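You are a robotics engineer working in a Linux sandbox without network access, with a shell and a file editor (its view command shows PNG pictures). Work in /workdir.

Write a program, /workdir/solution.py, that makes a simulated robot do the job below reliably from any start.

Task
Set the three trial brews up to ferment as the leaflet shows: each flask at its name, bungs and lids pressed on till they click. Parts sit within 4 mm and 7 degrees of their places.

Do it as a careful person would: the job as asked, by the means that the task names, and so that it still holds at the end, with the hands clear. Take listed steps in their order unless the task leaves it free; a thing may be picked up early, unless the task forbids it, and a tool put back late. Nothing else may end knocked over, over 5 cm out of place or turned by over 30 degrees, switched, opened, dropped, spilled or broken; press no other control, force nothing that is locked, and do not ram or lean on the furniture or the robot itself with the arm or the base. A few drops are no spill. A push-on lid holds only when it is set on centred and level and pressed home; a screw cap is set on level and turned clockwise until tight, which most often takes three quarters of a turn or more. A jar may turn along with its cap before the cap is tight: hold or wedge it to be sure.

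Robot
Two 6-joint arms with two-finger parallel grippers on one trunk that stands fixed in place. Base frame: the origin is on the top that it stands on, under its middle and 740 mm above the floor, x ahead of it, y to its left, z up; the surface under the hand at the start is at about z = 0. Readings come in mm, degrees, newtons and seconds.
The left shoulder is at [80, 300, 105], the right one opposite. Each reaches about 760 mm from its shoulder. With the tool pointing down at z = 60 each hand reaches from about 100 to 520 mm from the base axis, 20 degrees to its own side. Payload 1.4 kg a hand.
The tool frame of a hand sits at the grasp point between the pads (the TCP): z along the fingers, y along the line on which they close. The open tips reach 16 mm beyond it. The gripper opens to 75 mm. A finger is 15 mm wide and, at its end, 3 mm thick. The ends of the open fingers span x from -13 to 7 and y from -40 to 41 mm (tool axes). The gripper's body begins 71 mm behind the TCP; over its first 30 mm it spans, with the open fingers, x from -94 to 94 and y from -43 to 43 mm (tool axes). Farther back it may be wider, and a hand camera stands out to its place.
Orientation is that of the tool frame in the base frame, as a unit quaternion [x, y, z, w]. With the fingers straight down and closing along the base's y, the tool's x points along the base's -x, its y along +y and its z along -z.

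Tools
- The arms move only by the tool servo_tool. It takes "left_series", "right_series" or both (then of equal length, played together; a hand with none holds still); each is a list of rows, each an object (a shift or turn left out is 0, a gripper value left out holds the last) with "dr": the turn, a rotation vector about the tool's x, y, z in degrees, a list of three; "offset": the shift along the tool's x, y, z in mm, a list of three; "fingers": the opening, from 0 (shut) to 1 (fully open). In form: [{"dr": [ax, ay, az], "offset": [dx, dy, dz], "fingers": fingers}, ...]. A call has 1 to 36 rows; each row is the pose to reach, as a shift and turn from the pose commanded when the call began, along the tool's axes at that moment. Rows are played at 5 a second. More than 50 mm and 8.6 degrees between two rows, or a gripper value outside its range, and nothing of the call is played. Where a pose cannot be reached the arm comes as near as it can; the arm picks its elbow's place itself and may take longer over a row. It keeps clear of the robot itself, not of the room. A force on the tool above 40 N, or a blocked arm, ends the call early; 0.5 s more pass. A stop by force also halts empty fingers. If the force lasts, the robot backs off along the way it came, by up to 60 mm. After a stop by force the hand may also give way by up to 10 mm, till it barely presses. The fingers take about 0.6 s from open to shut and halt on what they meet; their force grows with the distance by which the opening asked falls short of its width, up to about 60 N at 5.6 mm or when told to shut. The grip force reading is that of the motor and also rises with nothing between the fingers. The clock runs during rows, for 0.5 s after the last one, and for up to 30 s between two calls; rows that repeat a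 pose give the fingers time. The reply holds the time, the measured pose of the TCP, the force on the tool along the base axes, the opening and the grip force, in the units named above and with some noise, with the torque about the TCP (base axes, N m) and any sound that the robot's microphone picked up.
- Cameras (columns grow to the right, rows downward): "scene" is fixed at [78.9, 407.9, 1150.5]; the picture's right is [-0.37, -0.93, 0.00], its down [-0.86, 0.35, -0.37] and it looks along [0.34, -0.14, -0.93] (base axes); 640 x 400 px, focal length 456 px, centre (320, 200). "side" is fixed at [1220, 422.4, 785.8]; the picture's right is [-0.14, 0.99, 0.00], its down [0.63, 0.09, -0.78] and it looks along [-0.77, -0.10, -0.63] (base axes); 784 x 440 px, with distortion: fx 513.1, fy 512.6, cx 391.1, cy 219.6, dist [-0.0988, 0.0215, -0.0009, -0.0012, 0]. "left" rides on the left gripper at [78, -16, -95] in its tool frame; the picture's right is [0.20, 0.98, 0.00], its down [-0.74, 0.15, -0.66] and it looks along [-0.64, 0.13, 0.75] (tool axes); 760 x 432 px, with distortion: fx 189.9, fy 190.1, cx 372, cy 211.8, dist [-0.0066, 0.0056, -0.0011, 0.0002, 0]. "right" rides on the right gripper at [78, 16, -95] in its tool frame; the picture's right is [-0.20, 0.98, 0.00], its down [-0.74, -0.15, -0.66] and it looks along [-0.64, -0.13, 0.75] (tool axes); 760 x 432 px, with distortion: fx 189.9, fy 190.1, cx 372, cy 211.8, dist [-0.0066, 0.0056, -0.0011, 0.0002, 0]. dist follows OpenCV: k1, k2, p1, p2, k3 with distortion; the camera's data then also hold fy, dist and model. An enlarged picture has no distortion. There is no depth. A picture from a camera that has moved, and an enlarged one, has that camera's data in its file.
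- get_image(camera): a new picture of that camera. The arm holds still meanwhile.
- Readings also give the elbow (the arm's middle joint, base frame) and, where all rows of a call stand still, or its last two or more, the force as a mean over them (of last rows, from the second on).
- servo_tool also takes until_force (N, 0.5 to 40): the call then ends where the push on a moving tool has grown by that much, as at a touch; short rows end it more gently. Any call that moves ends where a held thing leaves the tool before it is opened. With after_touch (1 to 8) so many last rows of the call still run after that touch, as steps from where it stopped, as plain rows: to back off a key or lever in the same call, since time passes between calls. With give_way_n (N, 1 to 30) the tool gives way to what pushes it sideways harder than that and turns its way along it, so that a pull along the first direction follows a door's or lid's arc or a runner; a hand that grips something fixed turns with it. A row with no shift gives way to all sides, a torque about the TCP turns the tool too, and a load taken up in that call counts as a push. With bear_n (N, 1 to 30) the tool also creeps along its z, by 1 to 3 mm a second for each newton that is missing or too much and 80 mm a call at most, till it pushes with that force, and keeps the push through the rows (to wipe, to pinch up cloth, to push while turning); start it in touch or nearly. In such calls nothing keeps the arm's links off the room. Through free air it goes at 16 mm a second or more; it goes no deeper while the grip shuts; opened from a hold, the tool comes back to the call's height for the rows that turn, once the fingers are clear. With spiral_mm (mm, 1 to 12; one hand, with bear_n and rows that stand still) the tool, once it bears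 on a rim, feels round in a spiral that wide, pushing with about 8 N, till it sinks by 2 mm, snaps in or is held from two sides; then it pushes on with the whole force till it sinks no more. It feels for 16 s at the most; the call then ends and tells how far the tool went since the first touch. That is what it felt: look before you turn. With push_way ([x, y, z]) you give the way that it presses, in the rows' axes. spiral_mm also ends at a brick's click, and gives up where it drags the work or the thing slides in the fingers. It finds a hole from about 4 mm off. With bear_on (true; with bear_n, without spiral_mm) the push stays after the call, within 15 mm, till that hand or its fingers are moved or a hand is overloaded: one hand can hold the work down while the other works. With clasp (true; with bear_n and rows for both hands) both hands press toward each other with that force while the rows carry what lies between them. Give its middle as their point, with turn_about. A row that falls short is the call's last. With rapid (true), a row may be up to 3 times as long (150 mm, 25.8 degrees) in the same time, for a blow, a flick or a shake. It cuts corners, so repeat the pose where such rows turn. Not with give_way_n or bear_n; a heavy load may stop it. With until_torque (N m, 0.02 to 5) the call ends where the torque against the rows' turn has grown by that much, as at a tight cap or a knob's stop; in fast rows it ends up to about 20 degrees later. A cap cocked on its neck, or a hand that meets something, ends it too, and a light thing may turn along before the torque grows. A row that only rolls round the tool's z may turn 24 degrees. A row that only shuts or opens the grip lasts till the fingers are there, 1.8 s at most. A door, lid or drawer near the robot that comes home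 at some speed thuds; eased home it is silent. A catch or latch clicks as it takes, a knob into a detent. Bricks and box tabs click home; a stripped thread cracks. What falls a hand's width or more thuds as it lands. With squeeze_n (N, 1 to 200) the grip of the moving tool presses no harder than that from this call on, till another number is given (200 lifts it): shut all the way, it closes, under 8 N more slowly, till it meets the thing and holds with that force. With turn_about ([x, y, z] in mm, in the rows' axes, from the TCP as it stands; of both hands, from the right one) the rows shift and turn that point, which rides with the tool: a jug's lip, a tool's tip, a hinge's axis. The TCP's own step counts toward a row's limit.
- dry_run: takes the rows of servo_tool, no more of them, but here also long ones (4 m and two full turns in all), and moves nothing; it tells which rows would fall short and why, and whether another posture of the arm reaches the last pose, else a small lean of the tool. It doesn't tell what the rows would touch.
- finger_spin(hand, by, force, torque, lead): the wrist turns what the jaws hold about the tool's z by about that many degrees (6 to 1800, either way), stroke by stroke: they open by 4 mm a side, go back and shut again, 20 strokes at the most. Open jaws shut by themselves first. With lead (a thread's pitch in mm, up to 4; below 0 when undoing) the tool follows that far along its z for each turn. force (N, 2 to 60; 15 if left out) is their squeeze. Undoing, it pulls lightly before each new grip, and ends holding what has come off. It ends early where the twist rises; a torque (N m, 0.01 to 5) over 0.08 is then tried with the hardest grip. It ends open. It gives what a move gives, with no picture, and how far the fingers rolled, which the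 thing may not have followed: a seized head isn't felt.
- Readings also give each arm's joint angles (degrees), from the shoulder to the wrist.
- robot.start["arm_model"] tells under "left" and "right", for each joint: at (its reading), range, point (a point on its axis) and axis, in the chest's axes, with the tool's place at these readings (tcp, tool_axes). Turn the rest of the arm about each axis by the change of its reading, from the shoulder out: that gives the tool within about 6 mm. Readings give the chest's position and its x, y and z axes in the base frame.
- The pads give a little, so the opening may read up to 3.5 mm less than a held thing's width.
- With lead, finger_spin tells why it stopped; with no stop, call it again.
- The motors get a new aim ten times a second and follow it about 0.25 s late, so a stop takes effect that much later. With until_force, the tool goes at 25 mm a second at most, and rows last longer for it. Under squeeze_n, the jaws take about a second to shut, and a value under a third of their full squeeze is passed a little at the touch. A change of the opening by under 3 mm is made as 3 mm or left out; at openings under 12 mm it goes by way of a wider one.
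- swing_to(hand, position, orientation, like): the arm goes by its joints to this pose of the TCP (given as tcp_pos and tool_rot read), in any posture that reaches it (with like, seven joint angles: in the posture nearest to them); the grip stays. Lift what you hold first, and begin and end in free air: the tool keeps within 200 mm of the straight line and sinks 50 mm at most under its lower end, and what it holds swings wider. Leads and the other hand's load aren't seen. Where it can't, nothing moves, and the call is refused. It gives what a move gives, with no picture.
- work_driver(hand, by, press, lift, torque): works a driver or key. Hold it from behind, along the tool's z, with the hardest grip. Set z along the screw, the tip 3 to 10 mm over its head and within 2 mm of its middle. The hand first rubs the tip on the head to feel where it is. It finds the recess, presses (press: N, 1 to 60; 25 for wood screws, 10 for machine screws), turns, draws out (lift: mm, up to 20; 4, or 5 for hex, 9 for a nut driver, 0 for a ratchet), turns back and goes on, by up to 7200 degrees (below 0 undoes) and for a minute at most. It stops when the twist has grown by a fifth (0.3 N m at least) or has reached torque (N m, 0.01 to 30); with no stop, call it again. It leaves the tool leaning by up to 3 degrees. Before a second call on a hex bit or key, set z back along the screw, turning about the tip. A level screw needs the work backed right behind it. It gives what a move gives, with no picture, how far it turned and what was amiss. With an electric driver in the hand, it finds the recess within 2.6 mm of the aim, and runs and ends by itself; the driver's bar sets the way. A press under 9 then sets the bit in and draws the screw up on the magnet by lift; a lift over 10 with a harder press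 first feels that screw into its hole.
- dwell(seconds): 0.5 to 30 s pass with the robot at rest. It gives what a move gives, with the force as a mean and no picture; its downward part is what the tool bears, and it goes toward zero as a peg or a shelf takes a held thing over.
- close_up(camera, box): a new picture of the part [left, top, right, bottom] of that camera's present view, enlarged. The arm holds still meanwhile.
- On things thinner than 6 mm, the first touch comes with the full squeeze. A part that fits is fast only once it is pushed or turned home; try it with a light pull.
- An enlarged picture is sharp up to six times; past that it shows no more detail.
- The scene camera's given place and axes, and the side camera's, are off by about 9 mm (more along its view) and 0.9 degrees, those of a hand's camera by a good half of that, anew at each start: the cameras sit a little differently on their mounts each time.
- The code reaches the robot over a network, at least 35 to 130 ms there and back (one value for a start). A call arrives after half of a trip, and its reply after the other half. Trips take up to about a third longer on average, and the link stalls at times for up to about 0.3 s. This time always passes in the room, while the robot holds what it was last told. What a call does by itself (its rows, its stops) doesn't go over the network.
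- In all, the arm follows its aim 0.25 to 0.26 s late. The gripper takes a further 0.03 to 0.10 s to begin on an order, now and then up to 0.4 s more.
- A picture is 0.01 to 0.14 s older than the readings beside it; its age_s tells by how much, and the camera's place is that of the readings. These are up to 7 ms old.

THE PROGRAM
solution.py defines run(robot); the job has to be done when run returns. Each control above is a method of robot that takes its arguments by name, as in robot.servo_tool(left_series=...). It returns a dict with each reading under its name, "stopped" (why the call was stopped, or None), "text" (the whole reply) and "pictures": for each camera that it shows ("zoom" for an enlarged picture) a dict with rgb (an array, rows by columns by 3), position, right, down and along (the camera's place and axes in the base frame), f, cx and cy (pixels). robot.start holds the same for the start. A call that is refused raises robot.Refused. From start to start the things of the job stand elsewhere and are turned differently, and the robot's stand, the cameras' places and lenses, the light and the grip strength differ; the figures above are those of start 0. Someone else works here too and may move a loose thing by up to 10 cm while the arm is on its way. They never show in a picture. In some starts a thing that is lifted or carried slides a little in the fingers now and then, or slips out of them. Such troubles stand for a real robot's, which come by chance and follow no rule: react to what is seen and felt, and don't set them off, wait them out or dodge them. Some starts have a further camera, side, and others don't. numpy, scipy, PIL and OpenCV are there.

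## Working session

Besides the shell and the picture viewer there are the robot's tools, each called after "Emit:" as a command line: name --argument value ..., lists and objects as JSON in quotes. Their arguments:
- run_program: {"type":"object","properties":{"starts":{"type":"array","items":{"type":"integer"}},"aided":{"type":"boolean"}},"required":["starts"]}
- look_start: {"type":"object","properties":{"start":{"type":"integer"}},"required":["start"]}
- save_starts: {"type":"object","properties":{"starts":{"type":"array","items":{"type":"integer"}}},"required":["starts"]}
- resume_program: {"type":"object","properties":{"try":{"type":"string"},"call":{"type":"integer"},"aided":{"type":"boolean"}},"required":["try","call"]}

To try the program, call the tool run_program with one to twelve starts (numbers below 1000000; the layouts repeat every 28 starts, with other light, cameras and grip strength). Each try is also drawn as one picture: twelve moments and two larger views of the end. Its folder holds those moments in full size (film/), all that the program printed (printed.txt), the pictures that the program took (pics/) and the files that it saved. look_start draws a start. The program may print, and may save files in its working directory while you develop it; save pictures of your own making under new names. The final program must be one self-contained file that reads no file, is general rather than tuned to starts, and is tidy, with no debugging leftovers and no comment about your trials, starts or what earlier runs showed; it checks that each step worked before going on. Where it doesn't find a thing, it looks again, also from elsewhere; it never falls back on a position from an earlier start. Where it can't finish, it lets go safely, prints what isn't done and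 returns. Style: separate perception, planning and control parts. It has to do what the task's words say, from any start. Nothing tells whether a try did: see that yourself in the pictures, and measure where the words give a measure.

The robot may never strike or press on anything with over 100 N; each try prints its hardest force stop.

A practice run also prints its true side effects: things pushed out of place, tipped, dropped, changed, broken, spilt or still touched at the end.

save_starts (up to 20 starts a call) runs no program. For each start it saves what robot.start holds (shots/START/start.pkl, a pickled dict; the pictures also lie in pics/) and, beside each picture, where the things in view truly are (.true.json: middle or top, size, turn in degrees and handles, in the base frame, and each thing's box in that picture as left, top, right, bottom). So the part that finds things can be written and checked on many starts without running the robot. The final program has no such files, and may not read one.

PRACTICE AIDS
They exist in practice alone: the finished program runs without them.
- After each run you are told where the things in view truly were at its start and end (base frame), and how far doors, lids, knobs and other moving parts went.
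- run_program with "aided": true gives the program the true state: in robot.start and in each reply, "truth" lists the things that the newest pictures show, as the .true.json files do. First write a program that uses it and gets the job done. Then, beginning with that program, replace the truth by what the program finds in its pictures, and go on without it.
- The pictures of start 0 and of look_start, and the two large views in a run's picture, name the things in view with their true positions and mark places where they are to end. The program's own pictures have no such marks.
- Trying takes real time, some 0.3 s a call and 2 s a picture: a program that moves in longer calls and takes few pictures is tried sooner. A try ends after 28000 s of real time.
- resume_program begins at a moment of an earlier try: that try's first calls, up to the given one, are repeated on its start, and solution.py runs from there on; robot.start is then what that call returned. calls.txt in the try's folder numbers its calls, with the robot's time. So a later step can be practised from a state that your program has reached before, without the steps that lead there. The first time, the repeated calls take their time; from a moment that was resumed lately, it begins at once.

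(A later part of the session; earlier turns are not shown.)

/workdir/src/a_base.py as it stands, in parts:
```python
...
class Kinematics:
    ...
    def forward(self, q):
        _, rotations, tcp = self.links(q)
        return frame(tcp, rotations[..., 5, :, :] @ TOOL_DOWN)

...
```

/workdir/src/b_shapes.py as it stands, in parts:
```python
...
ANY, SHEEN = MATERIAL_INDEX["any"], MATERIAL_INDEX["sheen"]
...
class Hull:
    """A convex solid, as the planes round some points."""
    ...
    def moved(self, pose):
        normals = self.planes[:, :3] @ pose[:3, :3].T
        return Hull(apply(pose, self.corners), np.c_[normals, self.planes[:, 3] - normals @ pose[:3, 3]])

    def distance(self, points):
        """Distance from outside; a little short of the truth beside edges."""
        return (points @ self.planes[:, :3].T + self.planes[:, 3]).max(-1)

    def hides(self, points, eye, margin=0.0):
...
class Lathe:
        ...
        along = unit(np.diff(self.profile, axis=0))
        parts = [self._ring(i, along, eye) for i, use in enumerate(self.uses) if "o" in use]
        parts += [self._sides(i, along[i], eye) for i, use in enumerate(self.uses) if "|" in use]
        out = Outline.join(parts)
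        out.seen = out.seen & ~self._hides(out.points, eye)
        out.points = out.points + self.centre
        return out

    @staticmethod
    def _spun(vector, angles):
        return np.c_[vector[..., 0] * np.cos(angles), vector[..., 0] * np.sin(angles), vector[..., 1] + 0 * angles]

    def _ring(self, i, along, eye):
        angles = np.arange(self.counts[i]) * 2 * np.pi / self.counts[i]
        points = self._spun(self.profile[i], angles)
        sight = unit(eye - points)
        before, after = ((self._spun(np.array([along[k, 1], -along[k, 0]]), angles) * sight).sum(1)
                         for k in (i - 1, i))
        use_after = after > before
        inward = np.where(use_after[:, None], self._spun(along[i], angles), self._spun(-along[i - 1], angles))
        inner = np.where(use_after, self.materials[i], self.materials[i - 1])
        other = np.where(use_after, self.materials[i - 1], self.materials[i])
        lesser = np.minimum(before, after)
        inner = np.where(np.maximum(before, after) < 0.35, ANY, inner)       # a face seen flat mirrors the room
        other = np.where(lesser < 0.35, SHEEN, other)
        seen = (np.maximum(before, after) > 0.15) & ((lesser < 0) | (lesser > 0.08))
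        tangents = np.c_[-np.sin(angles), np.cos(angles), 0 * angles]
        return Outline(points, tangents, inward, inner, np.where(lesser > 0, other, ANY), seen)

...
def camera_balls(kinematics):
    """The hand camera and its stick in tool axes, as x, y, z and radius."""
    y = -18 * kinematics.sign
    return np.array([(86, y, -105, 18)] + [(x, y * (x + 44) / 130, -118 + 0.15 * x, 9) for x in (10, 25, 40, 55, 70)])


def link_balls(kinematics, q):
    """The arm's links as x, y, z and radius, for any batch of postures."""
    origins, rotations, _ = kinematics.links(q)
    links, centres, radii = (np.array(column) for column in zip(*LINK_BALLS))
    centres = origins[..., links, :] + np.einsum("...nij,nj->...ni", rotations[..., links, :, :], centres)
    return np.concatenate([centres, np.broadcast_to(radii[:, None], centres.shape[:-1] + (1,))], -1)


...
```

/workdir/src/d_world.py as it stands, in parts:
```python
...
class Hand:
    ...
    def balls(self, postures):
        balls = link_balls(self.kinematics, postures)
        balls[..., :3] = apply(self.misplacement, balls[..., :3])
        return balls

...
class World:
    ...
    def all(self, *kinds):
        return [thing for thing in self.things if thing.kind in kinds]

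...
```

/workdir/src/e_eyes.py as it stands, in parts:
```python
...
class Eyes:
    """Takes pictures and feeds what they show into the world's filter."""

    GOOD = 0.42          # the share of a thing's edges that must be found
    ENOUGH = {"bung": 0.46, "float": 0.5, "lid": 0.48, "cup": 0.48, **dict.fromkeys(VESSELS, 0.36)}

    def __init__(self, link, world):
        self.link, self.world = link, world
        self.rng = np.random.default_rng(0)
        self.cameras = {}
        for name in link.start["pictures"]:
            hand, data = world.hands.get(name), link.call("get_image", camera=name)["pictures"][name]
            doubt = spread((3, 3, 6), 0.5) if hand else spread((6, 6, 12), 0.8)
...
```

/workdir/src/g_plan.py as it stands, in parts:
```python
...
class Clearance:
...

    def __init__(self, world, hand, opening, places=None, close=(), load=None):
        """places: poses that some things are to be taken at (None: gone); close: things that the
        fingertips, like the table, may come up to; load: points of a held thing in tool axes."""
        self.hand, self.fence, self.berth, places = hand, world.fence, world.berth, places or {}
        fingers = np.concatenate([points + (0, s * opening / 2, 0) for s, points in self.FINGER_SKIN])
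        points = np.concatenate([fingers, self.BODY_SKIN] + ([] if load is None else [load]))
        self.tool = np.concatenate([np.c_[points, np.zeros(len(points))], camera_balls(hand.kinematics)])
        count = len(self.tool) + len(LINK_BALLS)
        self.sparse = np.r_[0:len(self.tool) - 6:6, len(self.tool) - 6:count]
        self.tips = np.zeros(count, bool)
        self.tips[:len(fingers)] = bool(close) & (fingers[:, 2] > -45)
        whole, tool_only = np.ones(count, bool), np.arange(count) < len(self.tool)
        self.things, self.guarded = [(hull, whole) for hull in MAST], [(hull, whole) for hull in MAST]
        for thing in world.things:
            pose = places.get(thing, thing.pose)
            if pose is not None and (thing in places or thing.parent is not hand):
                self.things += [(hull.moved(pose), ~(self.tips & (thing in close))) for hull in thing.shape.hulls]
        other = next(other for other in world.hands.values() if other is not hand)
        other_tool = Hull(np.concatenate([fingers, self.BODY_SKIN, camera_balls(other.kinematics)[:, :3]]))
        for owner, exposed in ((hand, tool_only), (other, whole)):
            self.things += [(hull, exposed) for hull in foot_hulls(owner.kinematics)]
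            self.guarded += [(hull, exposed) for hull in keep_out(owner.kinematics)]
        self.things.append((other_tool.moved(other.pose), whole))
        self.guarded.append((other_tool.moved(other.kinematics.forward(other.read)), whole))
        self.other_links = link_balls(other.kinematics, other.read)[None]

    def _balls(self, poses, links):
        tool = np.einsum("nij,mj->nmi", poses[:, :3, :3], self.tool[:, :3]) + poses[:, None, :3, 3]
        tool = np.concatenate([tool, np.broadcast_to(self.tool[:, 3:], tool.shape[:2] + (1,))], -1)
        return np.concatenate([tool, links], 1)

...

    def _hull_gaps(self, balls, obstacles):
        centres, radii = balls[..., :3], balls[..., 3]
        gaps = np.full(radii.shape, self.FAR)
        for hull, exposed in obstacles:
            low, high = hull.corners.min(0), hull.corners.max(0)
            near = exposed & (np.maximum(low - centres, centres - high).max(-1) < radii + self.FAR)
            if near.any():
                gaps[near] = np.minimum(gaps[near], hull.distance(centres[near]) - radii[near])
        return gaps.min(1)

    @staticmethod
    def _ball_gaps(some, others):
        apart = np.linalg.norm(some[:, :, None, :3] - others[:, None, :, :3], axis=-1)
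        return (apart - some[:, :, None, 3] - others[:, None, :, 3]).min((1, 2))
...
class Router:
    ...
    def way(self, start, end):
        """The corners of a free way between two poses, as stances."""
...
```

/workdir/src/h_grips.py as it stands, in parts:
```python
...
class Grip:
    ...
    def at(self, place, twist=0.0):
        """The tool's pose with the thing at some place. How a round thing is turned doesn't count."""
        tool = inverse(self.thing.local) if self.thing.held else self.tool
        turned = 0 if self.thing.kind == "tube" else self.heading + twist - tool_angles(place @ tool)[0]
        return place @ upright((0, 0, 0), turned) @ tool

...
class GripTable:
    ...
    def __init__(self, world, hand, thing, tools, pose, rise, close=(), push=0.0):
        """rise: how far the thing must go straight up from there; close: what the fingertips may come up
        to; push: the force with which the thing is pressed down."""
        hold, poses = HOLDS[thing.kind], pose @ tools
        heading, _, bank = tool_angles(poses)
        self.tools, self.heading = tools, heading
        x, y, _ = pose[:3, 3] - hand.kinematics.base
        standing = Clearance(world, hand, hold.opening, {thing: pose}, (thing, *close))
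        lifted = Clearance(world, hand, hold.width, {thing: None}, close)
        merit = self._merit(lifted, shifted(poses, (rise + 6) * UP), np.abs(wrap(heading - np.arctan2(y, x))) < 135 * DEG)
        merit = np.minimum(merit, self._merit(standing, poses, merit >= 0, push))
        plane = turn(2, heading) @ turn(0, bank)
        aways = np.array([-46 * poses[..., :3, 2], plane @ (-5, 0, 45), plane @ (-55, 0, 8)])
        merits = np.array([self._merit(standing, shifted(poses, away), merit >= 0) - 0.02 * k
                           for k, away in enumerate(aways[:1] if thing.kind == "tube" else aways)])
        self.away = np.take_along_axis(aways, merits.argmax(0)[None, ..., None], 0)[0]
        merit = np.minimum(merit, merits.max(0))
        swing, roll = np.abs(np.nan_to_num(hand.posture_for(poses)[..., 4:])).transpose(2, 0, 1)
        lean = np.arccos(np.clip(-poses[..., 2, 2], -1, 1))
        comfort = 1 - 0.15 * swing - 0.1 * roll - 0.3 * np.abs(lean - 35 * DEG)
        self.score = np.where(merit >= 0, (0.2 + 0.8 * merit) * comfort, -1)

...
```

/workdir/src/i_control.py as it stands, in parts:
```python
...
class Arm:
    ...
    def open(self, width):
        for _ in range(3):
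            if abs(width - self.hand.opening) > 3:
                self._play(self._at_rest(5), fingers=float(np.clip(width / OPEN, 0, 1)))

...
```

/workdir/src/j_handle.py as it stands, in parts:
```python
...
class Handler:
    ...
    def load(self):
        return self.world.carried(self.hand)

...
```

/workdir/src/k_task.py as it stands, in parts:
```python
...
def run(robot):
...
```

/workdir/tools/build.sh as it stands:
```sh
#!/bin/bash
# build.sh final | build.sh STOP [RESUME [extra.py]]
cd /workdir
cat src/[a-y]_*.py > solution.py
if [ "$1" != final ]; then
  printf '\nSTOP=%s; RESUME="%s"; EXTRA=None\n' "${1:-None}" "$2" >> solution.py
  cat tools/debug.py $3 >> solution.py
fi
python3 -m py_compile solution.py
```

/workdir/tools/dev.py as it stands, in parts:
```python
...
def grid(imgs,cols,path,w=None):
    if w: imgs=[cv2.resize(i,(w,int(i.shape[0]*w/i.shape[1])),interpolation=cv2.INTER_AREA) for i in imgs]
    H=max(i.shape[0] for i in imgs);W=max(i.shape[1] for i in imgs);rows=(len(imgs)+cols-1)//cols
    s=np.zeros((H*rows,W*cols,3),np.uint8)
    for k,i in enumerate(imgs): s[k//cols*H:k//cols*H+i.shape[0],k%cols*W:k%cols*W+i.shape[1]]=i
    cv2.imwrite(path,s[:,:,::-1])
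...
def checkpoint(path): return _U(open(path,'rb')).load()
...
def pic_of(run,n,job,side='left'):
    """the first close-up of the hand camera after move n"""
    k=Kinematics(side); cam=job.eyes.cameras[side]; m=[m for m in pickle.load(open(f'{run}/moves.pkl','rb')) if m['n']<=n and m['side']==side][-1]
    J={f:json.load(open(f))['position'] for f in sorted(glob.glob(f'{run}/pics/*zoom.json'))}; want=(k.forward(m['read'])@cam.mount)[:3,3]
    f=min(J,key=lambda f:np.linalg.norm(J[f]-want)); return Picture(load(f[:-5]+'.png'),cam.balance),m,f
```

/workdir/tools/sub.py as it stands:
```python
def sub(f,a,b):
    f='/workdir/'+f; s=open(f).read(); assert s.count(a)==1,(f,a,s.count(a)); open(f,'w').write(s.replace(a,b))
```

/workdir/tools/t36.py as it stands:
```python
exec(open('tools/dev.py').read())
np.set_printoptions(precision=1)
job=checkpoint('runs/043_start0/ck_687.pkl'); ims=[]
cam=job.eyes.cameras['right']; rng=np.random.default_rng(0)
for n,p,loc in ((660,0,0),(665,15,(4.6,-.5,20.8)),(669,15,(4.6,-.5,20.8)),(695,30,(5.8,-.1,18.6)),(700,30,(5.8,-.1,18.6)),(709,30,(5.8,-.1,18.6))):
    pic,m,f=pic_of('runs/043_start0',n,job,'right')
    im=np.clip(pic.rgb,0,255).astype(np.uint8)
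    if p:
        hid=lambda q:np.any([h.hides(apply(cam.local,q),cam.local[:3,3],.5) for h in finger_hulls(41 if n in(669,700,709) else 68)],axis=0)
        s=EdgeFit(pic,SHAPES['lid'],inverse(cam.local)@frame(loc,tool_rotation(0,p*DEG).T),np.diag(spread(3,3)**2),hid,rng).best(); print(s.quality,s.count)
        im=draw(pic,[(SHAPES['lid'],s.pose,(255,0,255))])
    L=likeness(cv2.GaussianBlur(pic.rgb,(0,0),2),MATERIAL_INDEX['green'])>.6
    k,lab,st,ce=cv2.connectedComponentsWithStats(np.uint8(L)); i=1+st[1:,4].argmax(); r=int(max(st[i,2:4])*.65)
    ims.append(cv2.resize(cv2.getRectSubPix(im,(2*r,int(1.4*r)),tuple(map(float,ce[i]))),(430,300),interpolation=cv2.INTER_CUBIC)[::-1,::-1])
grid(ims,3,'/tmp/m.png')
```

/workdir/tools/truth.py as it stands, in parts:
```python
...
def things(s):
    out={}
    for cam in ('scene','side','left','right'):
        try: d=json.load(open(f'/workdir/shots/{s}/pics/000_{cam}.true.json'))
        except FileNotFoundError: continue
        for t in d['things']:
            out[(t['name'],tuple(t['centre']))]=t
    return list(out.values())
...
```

View /tmp/m.png

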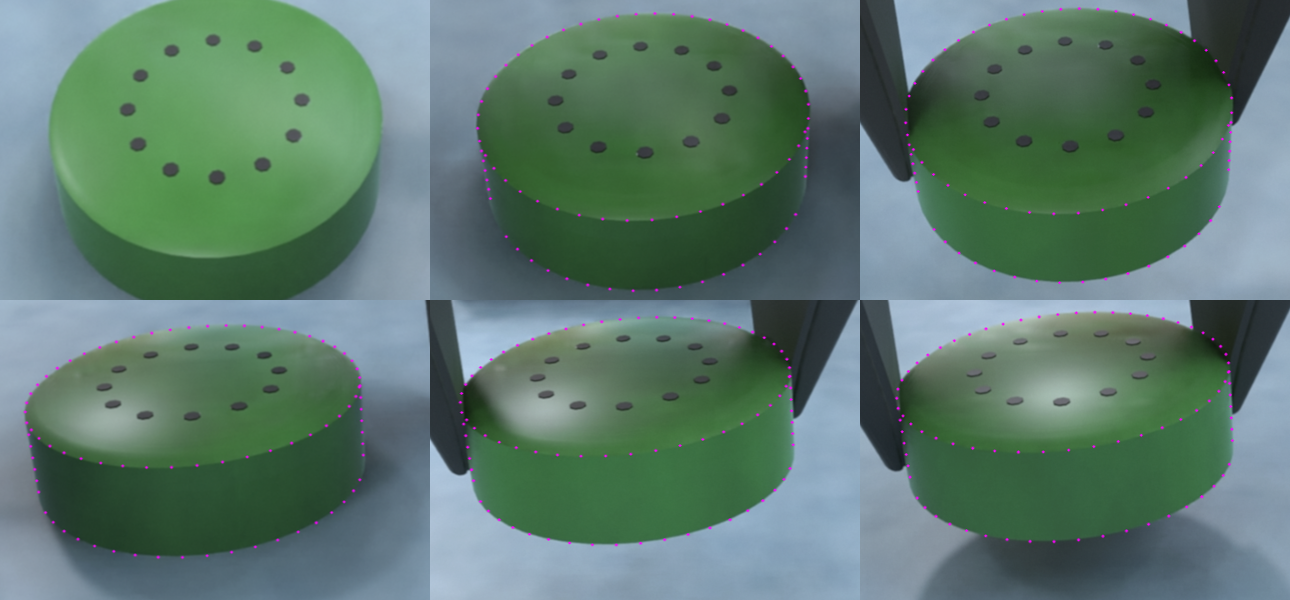

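```bash
cd /workdir; python3 - <<'E'
exec(open('tools/sub.py').read())
sub('src/b_shapes.py','np.maximum(before, after) < 0.35, ANY','np.maximum(before, after) < 0.5, ANY')
sub('src/b_shapes.py','lesser < 0.35, SHEEN','lesser < 0.5, SHEEN')
sub('src/e_eyes.py','"lid": 0.48','"lid": 0.42')
sub('src/g_plan.py','places=None, close=(), load=None):','places=None, close=(), load=None, alone=False):')
sub('src/g_plan.py','''load: points of a held thing in tool axes."""''','''load: points of a held thing in tool axes;
        alone: whether the other arm will have made way."""''')
sub('src/g_plan.py','''        other_tool = Hull(np.concatenate([fingers, self.BODY_SKIN, camera_balls(other.kinematics)[:, :3]]))
''','')
sub('src/g_plan.py','''        self.things.append((other_tool.moved(other.pose), whole))
        self.guarded.append((other_tool.moved(other.kinematics.forward(other.read)), whole))
        self.other_links = link_balls(other.kinematics, other.read)[None]
''','''        self.other_links = link_balls(other.kinematics, other.read)[None, :1 if alone else None]
        if not alone:
            tool = Hull(np.concatenate([fingers, self.BODY_SKIN, camera_balls(other.kinematics)[:, :3]]))
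            self.things.append((tool.moved(other.pose), whole))
            self.guarded.append((tool.moved(other.kinematics.forward(other.read)), whole))
''')
sub('src/h_grips.py','(thing, *close))','(thing, *close), alone=True)')
sub('src/h_grips.py','{thing: None}, close)','{thing: None}, close, alone=True)')
E
python3 tools/t36.py; cat > /tmp/p.py <<'E'
import cProfile,pstats,sys
sys.argv=['x','0']
cProfile.run(open('tools/t22.py').read(),'/tmp/prof')
pstats.Stats('/tmp/prof').sort_stats('tottime').print_stats(9)
E
python3 /tmp/p.py | cut -c1-150
```

```text
0.7252157393989105 77
0.66178374528487 63
0.6428183079693178 80
0.6711504418633145 61
0.6479322226224788 61
 0 wa:111/45 gi:86/70 pl:88/65 ci:114/40 bu:119/35 bu:118/35 bu:90/40 cu:114/35 cu:111/45 fl:112/40 fl:64/50 li:115/40 li:60/45 tu:87/25/h-0b-50 18
Thu Dec 24 17:02:56 2026    /tmp/prof

         1112338 function calls (1095647 primitive calls) in 18.396 seconds

   Ordered by: internal time
   List reduced from 2437 to 9 due to restriction <9>

   ncalls  tottime  percall  cumtime  percall filename:lineno(function)
    42687    9.763    0.000    9.763    0.000 {method 'reduce' of 'numpy.ufunc' objects}
      447    5.602    0.013   15.258    0.034 <string>:1598(_hull_gaps)
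      962    1.296    0.001    1.296    0.001 {built-in method numpy._core._multiarray_umath.c_einsum}
      447    0.156    0.000    1.431    0.003 <string>:1578(_balls)
     1942    0.108    0.000    0.260    0.000 <string>:165(links)
      454    0.092    0.000    0.231    0.001 <string>:1608(_ball_gaps)
     2236    0.069    0.000    0.170    0.000 <string>:300(distance)
     2423    0.069    0.000    0.130    0.000 <string>:282(__init__)
    12075    0.068    0.000    0.077    0.000 <string>:59(turn)
```

```bash
cd /workdir; python3 - <<'E'
s=open('src/g_plan.py').read()
a=s.index('    def _hull_gaps'); b=s.index('    @staticmethod\n    def _ball_gaps')
s=s[:a]+'''    def _hull_gaps(self, balls, obstacles):
        centres, radii = np.ascontiguousarray(balls.transpose(2, 0, 1)[:3]), balls[0, :, 3]
        lows, highs = centres - radii - self.FAR, centres + radii + self.FAR
        lowest, highest, gaps = lows.min(2), highs.max(2), np.full(len(balls), self.FAR)
        for hull, exposed in obstacles:
            low, high = hull.corners.min(0)[:, None], hull.corners.max(0)[:, None]
            poses = np.flatnonzero(((lowest < high) & (highest > low)).all(0))
            near = ((lows[:, poses] < high[..., None]) & (highs[:, poses] > low[..., None])).all(0) & exposed
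            rows, columns = np.nonzero(near)
            np.minimum.at(gaps, poses[rows], hull.distance(balls[poses[rows], columns, :3]) - radii[columns])
        return gaps

'''+s[b:]
s=s.replace('''np.einsum("nij,mj->nmi", poses[:, :3, :3], self.tool[:, :3])''','''self.tool[:, :3] @ poses[:, :3, :3].transpose(0, 2, 1)''')
open('src/g_plan.py','w').write(s)
exec(open('tools/sub.py').read())
sub('src/b_shapes.py','''        return (points @ self.planes[:, :3].T + self.planes[:, 3]).max(-1)
''','''        return ((self.planes[:, :3] @ points.T).T + self.planes[:, 3]).max(-1)
''')
E
python3 /tmp/p.py | cut -c1-150; python3 tools/t22.py 14 27 3
```

```text
 0 wa:111/45 gi:86/70 pl:88/65 ci:114/40 bu:119/35 bu:118/35 bu:90/40 cu:114/35 cu:111/45 fl:112/40 fl:64/50 li:115/40 li:60/45 tu:87/25/h-0b-50 2
Thu Dec 24 17:03:16 2026    /tmp/prof

         1295609 function calls (1278920 primitive calls) in 2.879 seconds

   Ordered by: internal time
   List reduced from 2439 to 9 due to restriction <9>

   ncalls  tottime  percall  cumtime  percall filename:lineno(function)
      447    0.613    0.001    1.093    0.002 <string>:1598(_hull_gaps)
    49635    0.356    0.000    0.356    0.000 {method 'reduce' of 'numpy.ufunc' objects}
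      447    0.182    0.000    0.187    0.000 <string>:1578(_balls)
    17640    0.168    0.000    0.168    0.000 {method 'nonzero' of 'numpy.ndarray' objects}
     1942    0.097    0.000    0.227    0.000 <string>:165(links)
      454    0.087    0.000    0.217    0.000 <string>:1610(_ball_gaps)
     2423    0.066    0.000    0.123    0.000 <string>:282(__init__)
    12075    0.062    0.000    0.070    0.000 <string>:59(turn)
     8737    0.060    0.000    0.084    0.000 <string>:300(distance)


14 wa:104/55 gi:NONE pl:95/55 ci:119/35 bu:118/35 bu:116/35 bu:109/40 cu:92/35 cu:112/45 fl:96/40 fl:68/45 li:103/35 li:23/45 tu:103/20/h-0b-30 2
27 wa:101/60 gi:57/90 pl:NONE ci:74/70 bu:106/30 bu:101/35 bu:F34/15>96/50 cu:75/40 cu:69/55 fl:105/45 fl:NONE li:69/45 li:NONE tu:99/35/h-0b-20 9
 3 wa:115/40 gi:25/75 pl:72/85 ci:101/50 bu:119/35 bu:115/35 bu:114/35 cu:93/35 cu:94/50 fl:94/35 fl:NONE li:106/35 li:82/40 tu:101/20/h-0b-35 2
```

```bash
cd /workdir; tools/build.sh None /workdir/runs/041_start0/ck_652.pkl; python3 tools/t22.py $(seq 0 27) | sed 's/\/h.*b[-0-9]*//'
```

```text
 0 wa:111/45 gi:86/70 pl:88/65 ci:114/40 bu:119/35 bu:118/35 bu:90/40 cu:114/35 cu:111/45 fl:112/40 fl:64/50 li:115/40 li:60/45 tu:87/25 2
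 1 wa:113/30 gi:112/35 pl:114/35 ci:118/35 bu:95/35 bu:99/30 bu:103/35 cu:97/35 cu:117/35 fl:82/45 fl:81/35 li:65/45 li:106/40 tu:R78/60 2
 2 wa:60/75 gi:46/90 pl:111/45 ci:111/45 bu:103/35 bu:101/25 bu:63/25 cu:94/35 cu:89/40 fl:86/35 fl:46/40 li:118/35 li:108/40 tu:79/35 2
 3 wa:115/40 gi:25/75 pl:72/85 ci:101/50 bu:119/35 bu:115/35 bu:114/35 cu:93/35 cu:94/50 fl:94/35 fl:NONE li:106/35 li:82/40 tu:101/20 2
 4 wa:101/60 gi:98/65 pl:63/90 ci:114/40 bu:118/35 bu:113/35 bu:112/35 cu:82/45 cu:85/45 fl:111/40 fl:72/45 li:107/35 li:22/45 tu:93/35 2
 5 wa:119/35 gi:86/65 pl:91/70 ci:115/40 bu:114/40 bu:110/35 bu:113/35 cu:97/35 cu:99/50 fl:89/35 fl:FR77/40>112/40 li:102/35 li:47/35 tu:82/30 4
 6 wa:111/45 gi:77/80 pl:83/80 ci:115/40 bu:120/35 bu:115/35 bu:113/35 cu:95/35 cu:90/40 fl:120/35 fl:85/40 li:113/35 li:26/35 tu:74/35 2
 7 wa:104/55 gi:54/90 pl:71/85 ci:101/50 bu:119/35 bu:118/35 bu:89/35 cu:98/35 cu:111/45 fl:94/35 fl:19/45 li:115/35 li:61/45 tu:98/25 2
 8 wa:115/40 gi:70/85 pl:81/70 ci:110/45 bu:120/35 bu:117/35 bu:94/35 cu:93/35 cu:92/45 fl:95/40 fl:74/50 li:117/35 li:59/45 tu:92/35 2
 9 wa:108/50 gi:75/85 pl:70/85 ci:100/50 bu:118/35 bu:116/35 bu:107/40 cu:94/35 cu:95/50 fl:83/40 fl:55/50 li:108/40 li:NONE tu:96/35 6
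10 wa:104/55 gi:39/90 pl:68/90 ci:100/50 bu:120/35 bu:118/35 bu:87/40 cu:105/35 cu:96/50 fl:98/40 fl:64/50 li:110/40 li:34/45 tu:90/35 2
11 wa:119/35 gi:119/35 pl:107/40 ci:119/35 bu:112/25 bu:106/35 bu:92/20 cu:116/35 cu:113/40 fl:111/40 fl:102/35 li:95/40 li:115/40 tu:R93/55 2
12 wa:118/35 gi:16/90 pl:81/75 ci:97/50 bu:118/35 bu:106/35 bu:118/35 cu:108/45 cu:111/45 fl:98/40 fl:79/45 li:91/35 li:56/45 tu:96/20 2
13 wa:115/40 gi:76/80 pl:89/70 ci:112/45 bu:119/35 bu:118/35 bu:78/35 cu:88/45 cu:92/45 fl:100/40 fl:F45/15>111/45 li:116/35 li:77/45 tu:76/40 3
14 wa:104/55 gi:NONE pl:95/55 ci:119/35 bu:118/35 bu:116/35 bu:109/40 cu:92/35 cu:112/45 fl:96/40 fl:68/45 li:103/35 li:23/45 tu:103/20 2
15 wa:108/50 gi:68/85 pl:77/85 ci:111/45 bu:120/35 bu:102/25 bu:70/40 cu:81/30 cu:84/45 fl:110/40 fl:91/45 li:118/35 li:43/45 tu:76/40 2
16 wa:119/35 gi:80/80 pl:77/80 ci:102/50 bu:119/35 bu:114/35 bu:109/35 cu:98/35 cu:111/45 fl:114/40 fl:65/50 li:98/35 li:F63/15>77/45 tu:95/25 2
17 wa:104/55 gi:83/80 pl:25/95 ci:85/60 bu:120/35 bu:108/30 bu:115/40 cu:87/40 cu:88/50 fl:101/40 fl:55/50 li:96/35 li:46/45 tu:89/40 2
18 wa:101/60 gi:67/80 pl:90/65 ci:111/45 bu:111/35 bu:120/35 bu:109/35 cu:81/30 cu:83/60 fl:30/35 fl:NONE li:71/40 li:F41/15>77/45 tu:85/35 2
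19 wa:111/45 gi:97/65 pl:76/80 ci:92/50 bu:119/35 bu:112/35 bu:95/35 cu:115/40 cu:112/45 fl:94/45 fl:NONE li:102/35 li:FR99/40>88/40 tu:99/20 3
20 wa:76/70 gi:112/45 pl:70/90 ci:96/55 bu:119/35 bu:119/35 bu:83/30 cu:103/35 cu:104/45 fl:111/40 fl:FR24/40>105/45 li:86/35 li:31/40 tu:89/20 4
21 wa:111/45 gi:104/50 pl:91/65 ci:119/35 bu:119/35 bu:119/35 bu:118/35 cu:92/35 cu:87/40 fl:100/35 fl:87/45 li:101/35 li:23/40 tu:82/30 2
22 wa:98/50 gi:73/75 pl:75/85 ci:115/40 bu:119/35 bu:93/35 bu:54/35 cu:81/35 cu:110/45 fl:92/40 fl:72/45 li:112/35 li:62/45 tu:92/30 2
23 wa:63/80 gi:90/65 pl:111/45 ci:119/35 bu:118/35 bu:119/35 bu:117/35 cu:98/35 cu:96/55 fl:106/35 fl:58/40 li:100/35 li:56/40 tu:74/30 2
24 wa:114/40 gi:66/85 pl:78/70 ci:113/40 bu:116/35 bu:101/35 bu:58/30 cu:107/40 cu:106/45 fl:102/35 fl:72/45 li:119/35 li:99/40 tu:95/30 2
25 wa:111/45 gi:103/55 pl:89/65 ci:119/35 bu:118/35 bu:91/35 bu:78/35 cu:97/35 cu:97/45 fl:100/40 fl:61/45 li:119/35 li:59/45 tu:89/30 2
26 wa:116/35 gi:71/90 pl:81/75 ci:102/50 bu:99/25 bu:115/35 bu:96/40 cu:103/35 cu:105/45 fl:94/40 fl:F43/15>83/50 li:108/35 li:NONE tu:102/20 3
27 wa:101/60 gi:57/90 pl:NONE ci:74/70 bu:106/30 bu:101/35 bu:F34/15>96/50 cu:75/40 cu:69/55 fl:105/45 fl:NONE li:69/45 li:NONE tu:99/35 9
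```

Emit:
resume_program --try "runs/041_start0" --call 652 --aided true

```text
start 0: the program ran to its end; ended at 1059 s after 201 calls; force stops 0; side effects: none; picture: runs/044_start0/film.png
truly, at the start (base frame, mm): flask stand middle [441.0, 209.0, 12.0], turned -139.0 degrees; cider flask middle [576.0, 471.0, 78.0], turned -145.0 degrees; plum wine flask middle [725.0, 341.0, 78.0], turned -140.0 degrees; ginger beer flask middle [659.0, 579.0, 78.0], turned -106.0 degrees; catch jar middle [628.0, 212.0, 58.0], turned -134.0 degrees; airlock cup middle [347.0, -98.0, 52.0], turned -99.0 degrees; airlock float middle [253.0, 36.0, 15.0], turned -136.0 degrees; airlock cup middle [335.0, -167.0, 52.0], turned -99.0 degrees; airlock float middle [94.0, 69.0, 15.0], turned -147.0 degrees; blow-off tube middle [370.0, -247.0, 88.0], turned 173.0 degrees; bored bung middle [391.0, -5.0, 14.0], turned -153.0 degrees; bored bung middle [277.0, -21.0, 14.0], turned -101.0 degrees; bored bung middle [168.0, -124.0, 14.0], turned -133.0 degrees; airlock lid middle [141.0, -39.0, 6.0], turned -133.0 degrees; airlock lid middle [128.0, -183.0, 6.0], turned -140.0 degrees; airlock holder middle [335.0, -172.0, 35.0], turned -99.0 degrees
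truly, at the end (base frame, mm): flask stand middle [441.0, 209.0, 12.0], turned -139.0 degrees; cider flask middle [553.0, 299.0, 86.0], turned -179.0 degrees; plum wine flask middle [473.0, 231.0, 86.0], turned -159.0 degrees; ginger beer flask middle [393.0, 162.0, 86.0], turned -151.0 degrees; catch jar middle [328.0, 103.0, 66.0], turned -170.0 degrees; airlock cup middle [473.0, 231.0, 195.0], turned -44.0 degrees; airlock cup middle [553.0, 299.0, 195.0], turned -29.0 degrees; blow-off tube middle [362.0, 135.0, 139.0], turned -139.0 degrees; bored bung middle [553.0, 299.0, 161.0], turned -89.0 degrees; bored bung middle [393.0, 162.0, 161.0], turned -61.0 degrees; bored bung middle [473.0, 231.0, 161.0], turned -69.0 degrees; airlock lid middle [473.0, 231.0, 235.0], turned -69.0 degrees; airlock lid middle [553.0, 299.0, 235.0], turned -29.0 degrees; airlock holder middle [334.0, -168.0, 35.0], turned -101.0 degrees
placed 14 calls 853 sim 1059 real 332 wait 311 []
```

```bash
cd /workdir; cut -c1-150 runs/044_start0/log.txt | grep -v round | tail -75
```

```text
  [785] left bung 82/82, water 83/84, tube 63/63 off [ 3.6  3.1 73.9] [ 4.   3.1 73.6] tilt [-0.2 -0.6] w 7.8
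  [786] come_in miss [-0.7 -0.6 -1.3] z 295.5
  [787] left bung 81/81, water 85/85, tube 62/62 off [-1.5 -0.7 71.3] [-2.   0.8 71.8] tilt [ 0.3 -0.3] w 7.8
  [788] come_in miss [-0.1  0.2  0.5] z 296.0
  [789] left bung 81/79, water 84/85, tube 63/64 off [-0.1 -0.2 71.9] [-0.3  0.  72.1] tilt [ 0.2 -0. ] w 7.8
  [790] come_in miss [ 0.  -0.3 -0.5] z 293.2
  [791] left bung 81/80, water 86/86, tube 64/64 off [ 0.5 -0.3 69.1] [ 0.6  0.1 69. ] tilt [-0.1 -0.1] w 7.8
  [792] come_in miss [-0.  -0.1  0.1] z 294.7
  [793] left bung 81/81, water 84/85, tube 64/64 off [ 0.4 -0.  71.6] [ 1.1  0.  71. ] tilt [-0.4 -0.1] w 7.8
  [793 t978] _lower L on bung h42/p25
   [794] glide miss [-0.8 -1.7  0.7] z 283.2
   [795] left bung 82/80, water 88/88, tube 60/60 off [-0.8 -1.4 59.3] [-0.5 -1.3 59. ] tilt [-0.2  0.2] w 7.8
   [796] glide miss [-1.4 -0.6  0.8] z 271.3
   [797] left bung 82/82, water 87/88, tube 60/59 off [-0.5 -0.1 47.6] [ 0.  -0.3 47.1] tilt [-0.3  0.1] w 7.8
   [798] glide miss [ 0.  -0.1 -0.3] z 258.3
   [799] left bung 83/81, water 89/89, tube 57/57 off [-0.2 -0.6 34.4] [ 0.1 -0.2 34.2] tilt [-0.2 -0.1] w 7.8
   [800] glide miss [ 0.2 -0.6  0.6] z 247.3
   [801] left bung 84/83, water 91/91, tube 57/57 off [-0.2 -1.3 23.4] [ 0.  -0.9 23.2] tilt [-0.1  0. ] w 7.8
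   [802] glide miss [0.5 0.2 4.8] z 239.5
   [803] left bung 88/88, water 91/91, tube 54/55 off [ 1.  -1.1 16. ] [ 1.9 -1.9 15.2] tilt [-0.6  0.5] w 7.8
   [804] glide miss [0.8 0.7 6.4] z 229.2
   [805] left bung 88/87, water 91/91, tube 61/63 off [ 2.2 -1.7  5.7] [ 3.5 -3.7  4.5] tilt [-0.8  1.2] w 7.8
  [806] glide miss [-0.1  1.4 -2.3] z 306.4
  [807] left bung 80/80, water 84/84, tube 61/61 off [ 0.5  1.7 82.9] [ 0.8  1.8 82.6] tilt [-0.2 -0.1] w 7.8
  [808] come_in miss [ 0.3  1.7 -1.7] z 299.1
  [809] left bung 83/81, water 85/86, tube 65/65 off [-2.6  0.9 74.9] [-3.3  1.8 75.5] tilt [ 0.4 -0.4] w 7.8
  [810] come_in miss [-0.9  0.4 -1.8] z 294.1
  [811] left bung 82/81, water 83/84, tube 61/61 off [-3.2  1.1 69.9] [-3.1  2.  69.8] tilt [-0.1 -0.5] w 7.8
  [812] come_in miss [ 1.5  1.9 -0.8] z 295.2
  [813] left bung 80/80, water 85/85, tube 61/62 off [-0.4  0.2 71.2] [-0.1 -0.5 70.9] tilt [-0.2  0.1] w 7.8
  [814] come_in miss [-1.3 -3.1  0.6] z 295.5
  [815] left bung 80/79, water 84/85, tube 61/62 off [-5.  -1.8 71.5] [-4.9 -0.9 71.4] tilt [-0.  -0.2] w 7.8
  [816] come_in miss [1.1 1.6 0.3] z 293.6
  [817] left bung 81/80, water 85/85, tube 62/63 off [-1.2  0.5 69.6] [-1.   0.3 69.4] tilt [-0.1 -0.1] w 7.8
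  [817 t1008] _lower L on bung h42/p25
   [818] glide miss [-0.  -0.2  3.2] z 284.0
   [819] left bung 84/84, water 88/88, tube 61/61 off [-2.  -0.8 60.4] [-1.  -2.  59.6] tilt [-0.6  0.6] w 7.8
   [820] glide miss [1.  0.9 1.8] z 271.0
   [821] left bung 82/82, water 87/87, tube 60/60 off [-1.3 -1.3 47.8] [-0.1 -2.4 46.7] tilt [-0.7  0.7] w 7.8
   [822] glide miss [1.3 0.7 2.3] z 259.9
   [823] left bung 83/81, water 88/88, tube 59/59 off [-1.3 -1.4 36.2] [-0.4 -2.5 35.5] tilt [-0.5  0.5] w 7.8
   [824] glide miss [1.1 0.4 3.2] z 249.2
   [825] left bung 84/84, water 92/92, tube 55/55 off [-1.1 -1.4 25.7] [ 0.1 -2.7 24.7] tilt [-0.7  0.6] w 7.8
   [826] glide miss [2.3 0.9 6.7] z 241.1
   [827] left bung 87/85, water 91/91, tube 55/56 off [ 0.  -2.9 18.1] [ 1.7 -5.4 16.8] tilt [-1.   1.3] w 7.8
  [828] glide miss [-0.   2.3 -2.7] z 306.2
  [829] left bung 78/79, water 84/84, tube 61/61 off [-0.3  1.4 82.1] [-0.5  2.1 82.3] tilt [ 0.1 -0.3] w 7.8
  [830] come_in miss [ 0.4  2.5 -2.3] z 298.6
  [831] left bung 81/80, water 85/85, tube 60/61 off [ 0.2  1.9 74.6] [-0.2  2.6 75. ] tilt [ 0.3 -0.5] w 7.8
  [832] come_in miss [-0.6 -1.1 -0.4] z 295.9
  [833] left bung 81/81, water 85/86, tube 62/62 off [-2.8 -0.6 72.3] [-2.8  0.2 72.3] tilt [ 0.  -0.2] w 7.8
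  [834] come_in miss [ 0.9  0.5 -1. ] z 293.0
  [835] left bung 80/80, water 86/86, tube 63/63 off [-0.2 -0.3 69.1] [ 0.3 -0.3 68.7] tilt [-0.3 -0. ] w 7.8
  [835 t1032] _lower L on bung h42/p25
   [836] glide miss [-0.2 -1.   2.9] z 283.3
   [837] left bung 81/81, water 87/87, tube 60/60 off [-1.3 -1.3 59.7] [-0.6 -1.8 59.1] tilt [-0.4  0.4] w 7.8
   [838] glide miss [ 0.1 -0.   2.5] z 271.4
   [839] left bung 83/83, water 87/88, tube 60/60 off [-0.8 -1.  47.7] [ 0.  -1.4 46.9] tilt [-0.5  0.4] w 7.8
   [840] glide miss [0.3 1.5 0.8] z 258.2
   [841] left bung 83/82, water 89/89, tube 56/57 off [-0.4  0.4 34.3] [ 0.2 -0.1 33.7] tilt [-0.4  0.2] w 7.8
   [842] glide miss [ 0.5  1.  -0.3] z 245.6
   [843] left bung 85/83, water 91/91, tube 55/55 off [-0.2  0.4 21.7] [ 0.4  0.1 21.2] tilt [-0.3 -0.1] w 7.8
   [844] glide miss [ 0.8 -0.2  4.1] z 238.5
   [845] left bung 87/87, water 92/92, tube 56/57 off [ 1.4 -0.9 15.2] [ 3.  -2.5 13.8] tilt [-0.9  0.5] w 7.8
   [846] glide miss [2.2 0.9 2.8] z 225.7
   [847] left bung 88/88, water 92/92, tube 62/62 off [ 1.9 -1.   2.5] [ 3.5 -2.7  1. ] tilt [-0.9  0.5] w 7.8
   [848] bear -2.0 [351.7 134.5 223.8] F [0.7, 0.6, 1.3]
  [848 t1049] _let_go L on bung h42/p25
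   [849] bear 0.0 [352.1 135.5 223.6] F [1.5, -0.9, 0.9]
   [851] glide miss [-0.5  0.2 -2.2] z 242.0
  [852] left bung 81/81, water 88/88, tube 57/57 off [ 1.1 -0.1  0.9] [10.6  1.2 -7.2] tilt [-5.4  0.1]
  true [('h jar', [328, 103, 66], -170)]
== checkpoint 852 placed 14 real 330 wait 309
[852 t1055] park L 1.22
[853 t1059] park R 1.22
```

View /workdir/runs/044_start0/film.png

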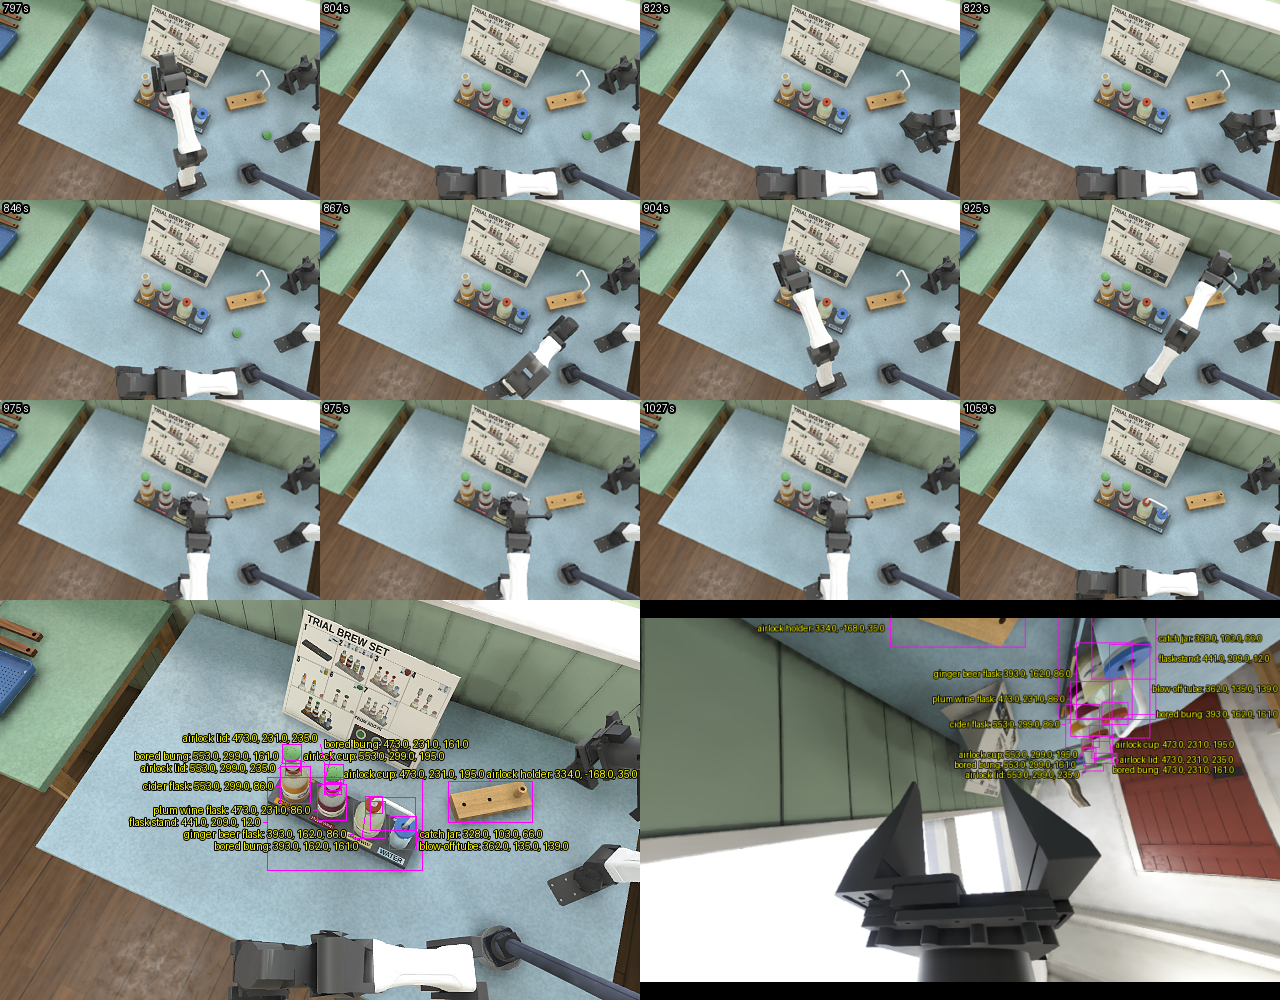

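```bash
cd /workdir; ls start0/pics; grep -h "true" runs/03[01]_start0/log.txt runs/02[5-9]_start0/log.txt | cut -c1-170 | head -14; python3 -c "
import json,glob
d=json.load(open(glob.glob('shots/0/pics/*scene*.true.json')[0])); print(type(d), d.keys() if isinstance(d,dict) else '')
for t in (d if isinstance(d,list) else d.get('things',[])):
    if 'tube' in t['name'] or 'stand' in t['name']: print(t)
"; cut -c1-150 runs/044_start0/log.txt | grep -v round | grep -A22 "take L tube"
```

```text
000_left.json
000_left.png
000_right.json
000_right.png
000_scene.json
000_scene.png
000_side.json
000_side.png
  true [('ginger b', [393.0, 162.0, 86.0], [8.0, 163.0]), ('bored bu', [393.0, 162.0, 161.0], [147.0, 175.0])]
  true [('flask st', [441.0, 209.0, 12.0], [0.0, 24.0]), ('plum win', [473.0, 231.0, 86.0], [8.0, 163.0]), ('bored bu', [473.0, 230.0, 161.0], [147.0, 175.0])]
 offset [-0.7  0.1 59.9] true [('ginger b', [396.0, 163.0, 86.0], [8.0, 163.0]), ('airlock ', [396.0, 164.0, 195.0], [153.0, 237.0]), ('airlock ', [393.0, 165.0, 261.0], 
 offset [-0.6 -0.1 17.4] true [('ginger b', [396.0, 163.0, 86.0], [8.0, 163.0]), ('airlock ', [396.0, 164.0, 195.0], [153.0, 237.0]), ('airlock ', [394.0, 164.0, 203.0], 
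 offset [-0.6 -1.2 71.9] true [('catch ja', [328.0, 102.0, 66.0], [8.0, 123.0])]
  true [('catch ja', [328.0, 103.0, 66.0], [8.0, 123.0])]
  true [('ginger b', [394.0, 162.0, 86.0], [8.0, 163.0])]
  true [('flask st', [441.0, 209.0, 12.0], [0.0, 24.0]), ('plum win', [474.0, 230.0, 86.0], [8.0, 163.0])]
  true [('cider fl', [554.0, 300.0, 86.0], [8.0, 163.0])]
  true [('ginger b', [396.0, 161.0, 86.0], [8.0, 163.0]), ('bored bu', [396.0, 161.0, 161.0], [147.0, 176.0])]
  true [('ginger b', [394.0, 161.0, 86.0], [8.0, 163.0]), ('bored bu', [393.0, 161.0, 161.0], [147.0, 176.0])]
  true [('ginger b', [394.0, 161.0, 86.0], [8.0, 163.0]), ('bored bu', [393.0, 161.0, 161.0], [147.0, 176.0])]
 true [('ginger b', [394.0, 161.0, 86.0], [8.0, 163.0]), ('bored bu', [393.0, 161.0, 161.0], [147.0, 176.0])]
 true [('ginger b', [394.0, 162.0, 86.0], [8.0, 163.0]), ('bored bu', [394.0, 162.0, 161.0], [147.0, 175.0])]
<class 'dict'> dict_keys(['time_s', 'things'])
{'name': 'flask stand', 'centre': [441.0, 209.0, 12.0], 'size': [400.0, 110.0, 24.0], 'yaw': -139.0, 'tilt': 0, 'foot_top_z': [0.0, 24.0], 'box': [267, 169, 422, 270]}
{'name': 'blow-off tube', 'centre': [370.0, -247.0, 88.0], 'size': [103.0, 15.0, 166.0], 'yaw': 173.0, 'tilt': 1, 'foot_top_z': [4.0, 172.0], 'box': [514, 139, 539, 178]}
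 [734 t902] take L tube h-4/p25
  [741] left tube 72/72 at [70.1 -1.   6.2] tilt 1.5
  [742] glide miss [-1.   1.8 -2. ] z 173.9
  [743] come_in miss [-0.2  0.6 -1.9] z 166.5
  [744] left tube 79/79 at [70.1 -1.   6.2] tilt 1.5
  [745] come_in miss [-0.2  1.2 -0.5] z 167.9
  [746] left tube 79/79 at [70.2 -0.9  6.2] tilt 1.5
  [747] shut 7.8 42.5
  [748] left tube 73/73 at [ 73.6 138.7  59.6] tilt 1.8 w 7.8
  [749] glide miss [ -0.5   2.6 -12.7] z 237.4
  [750] left tube 87/87 at [ 73.8 138.5  59.8] tilt 3.2 w 7.8
 [750 t925] put L on bung
  leaving 0.7 h42/p25
  [756] side bung 88/88, water 81/81, tube 64/65 off [-5.5 -0.  82.8] [-5.6  1.5 82.9] tilt [ 0.1 -0.2] w 7.8
  [757] left bung 81/81, water 85/86, tube 63/65 off [-5.5 -0.  82.7] [-5.7  1.5 82.9] tilt [ 0.1 -0.2] w 7.8
  [758] come_in miss [ 0.6  2.7 -1.1] z 298.8
  [759] left bung 80/80, water 84/85, tube 59/60 off [ 0.4  1.9 75.4] [ 0.   2.7 75.8] tilt [ 0.2 -0.6] w 7.8
  [760] come_in miss [-0.2  0.7 -2. ] z 292.5
  [761] left bung 81/80, water 86/86, tube 64/65 off [-1.2  0.2 69.3] [-1.2  0.3 69.3] tilt [-0. -0.] w 7.8
  [762] come_in miss [ 0.1  1.3 -1.4] z 293.9
  [763] left bung 81/80, water 85/86, tube 62/63 off [-0.3  0.6 70.6] [-0.1  0.5 70.4] tilt [-0.1 -0.1] w 7.8
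  [764] come_in miss [-0.1 -0.7 -0.2] z 294.6
  [765] left bung 81/79, water 85/86, tube 61/61 off [-2.1 -0.8 71. ] [-2.3 -0.1 71.2] tilt [ 0.1 -0.1] w 7.8
```

View /workdir/start0/pics/000_scene.png

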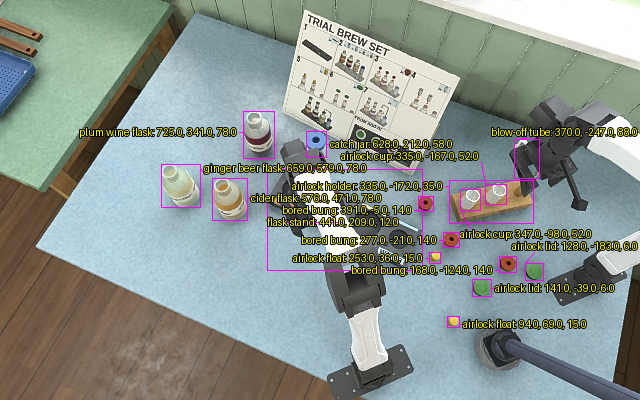

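```bash
cd /workdir; cat > tools/t37.py <<'E'
exec(open('tools/dev.py').read())
import os
run=sys.argv[1]; side=sys.argv[2]
job=checkpoint(sorted(glob.glob(run+'/ck_*.pkl'))[0]); ims=[]
for n in map(int,sys.argv[3:]):
    pic,m,f=pic_of(run,n,job,side); ims.append(np.clip(pic.rgb,0,255).astype(np.uint8)[::-1,::-1])
ims=[cv2.resize(i,None,fx=min(420/i.shape[1],330/i.shape[0]),fy=min(420/i.shape[1],330/i.shape[0]),interpolation=cv2.INTER_AREA) for i in ims]
grid(ims,3,'/tmp/m.png')
E
python3 tools/t37.py runs/044_start0 left 746 748 750 789 805 852
```

```text
(no output)
```

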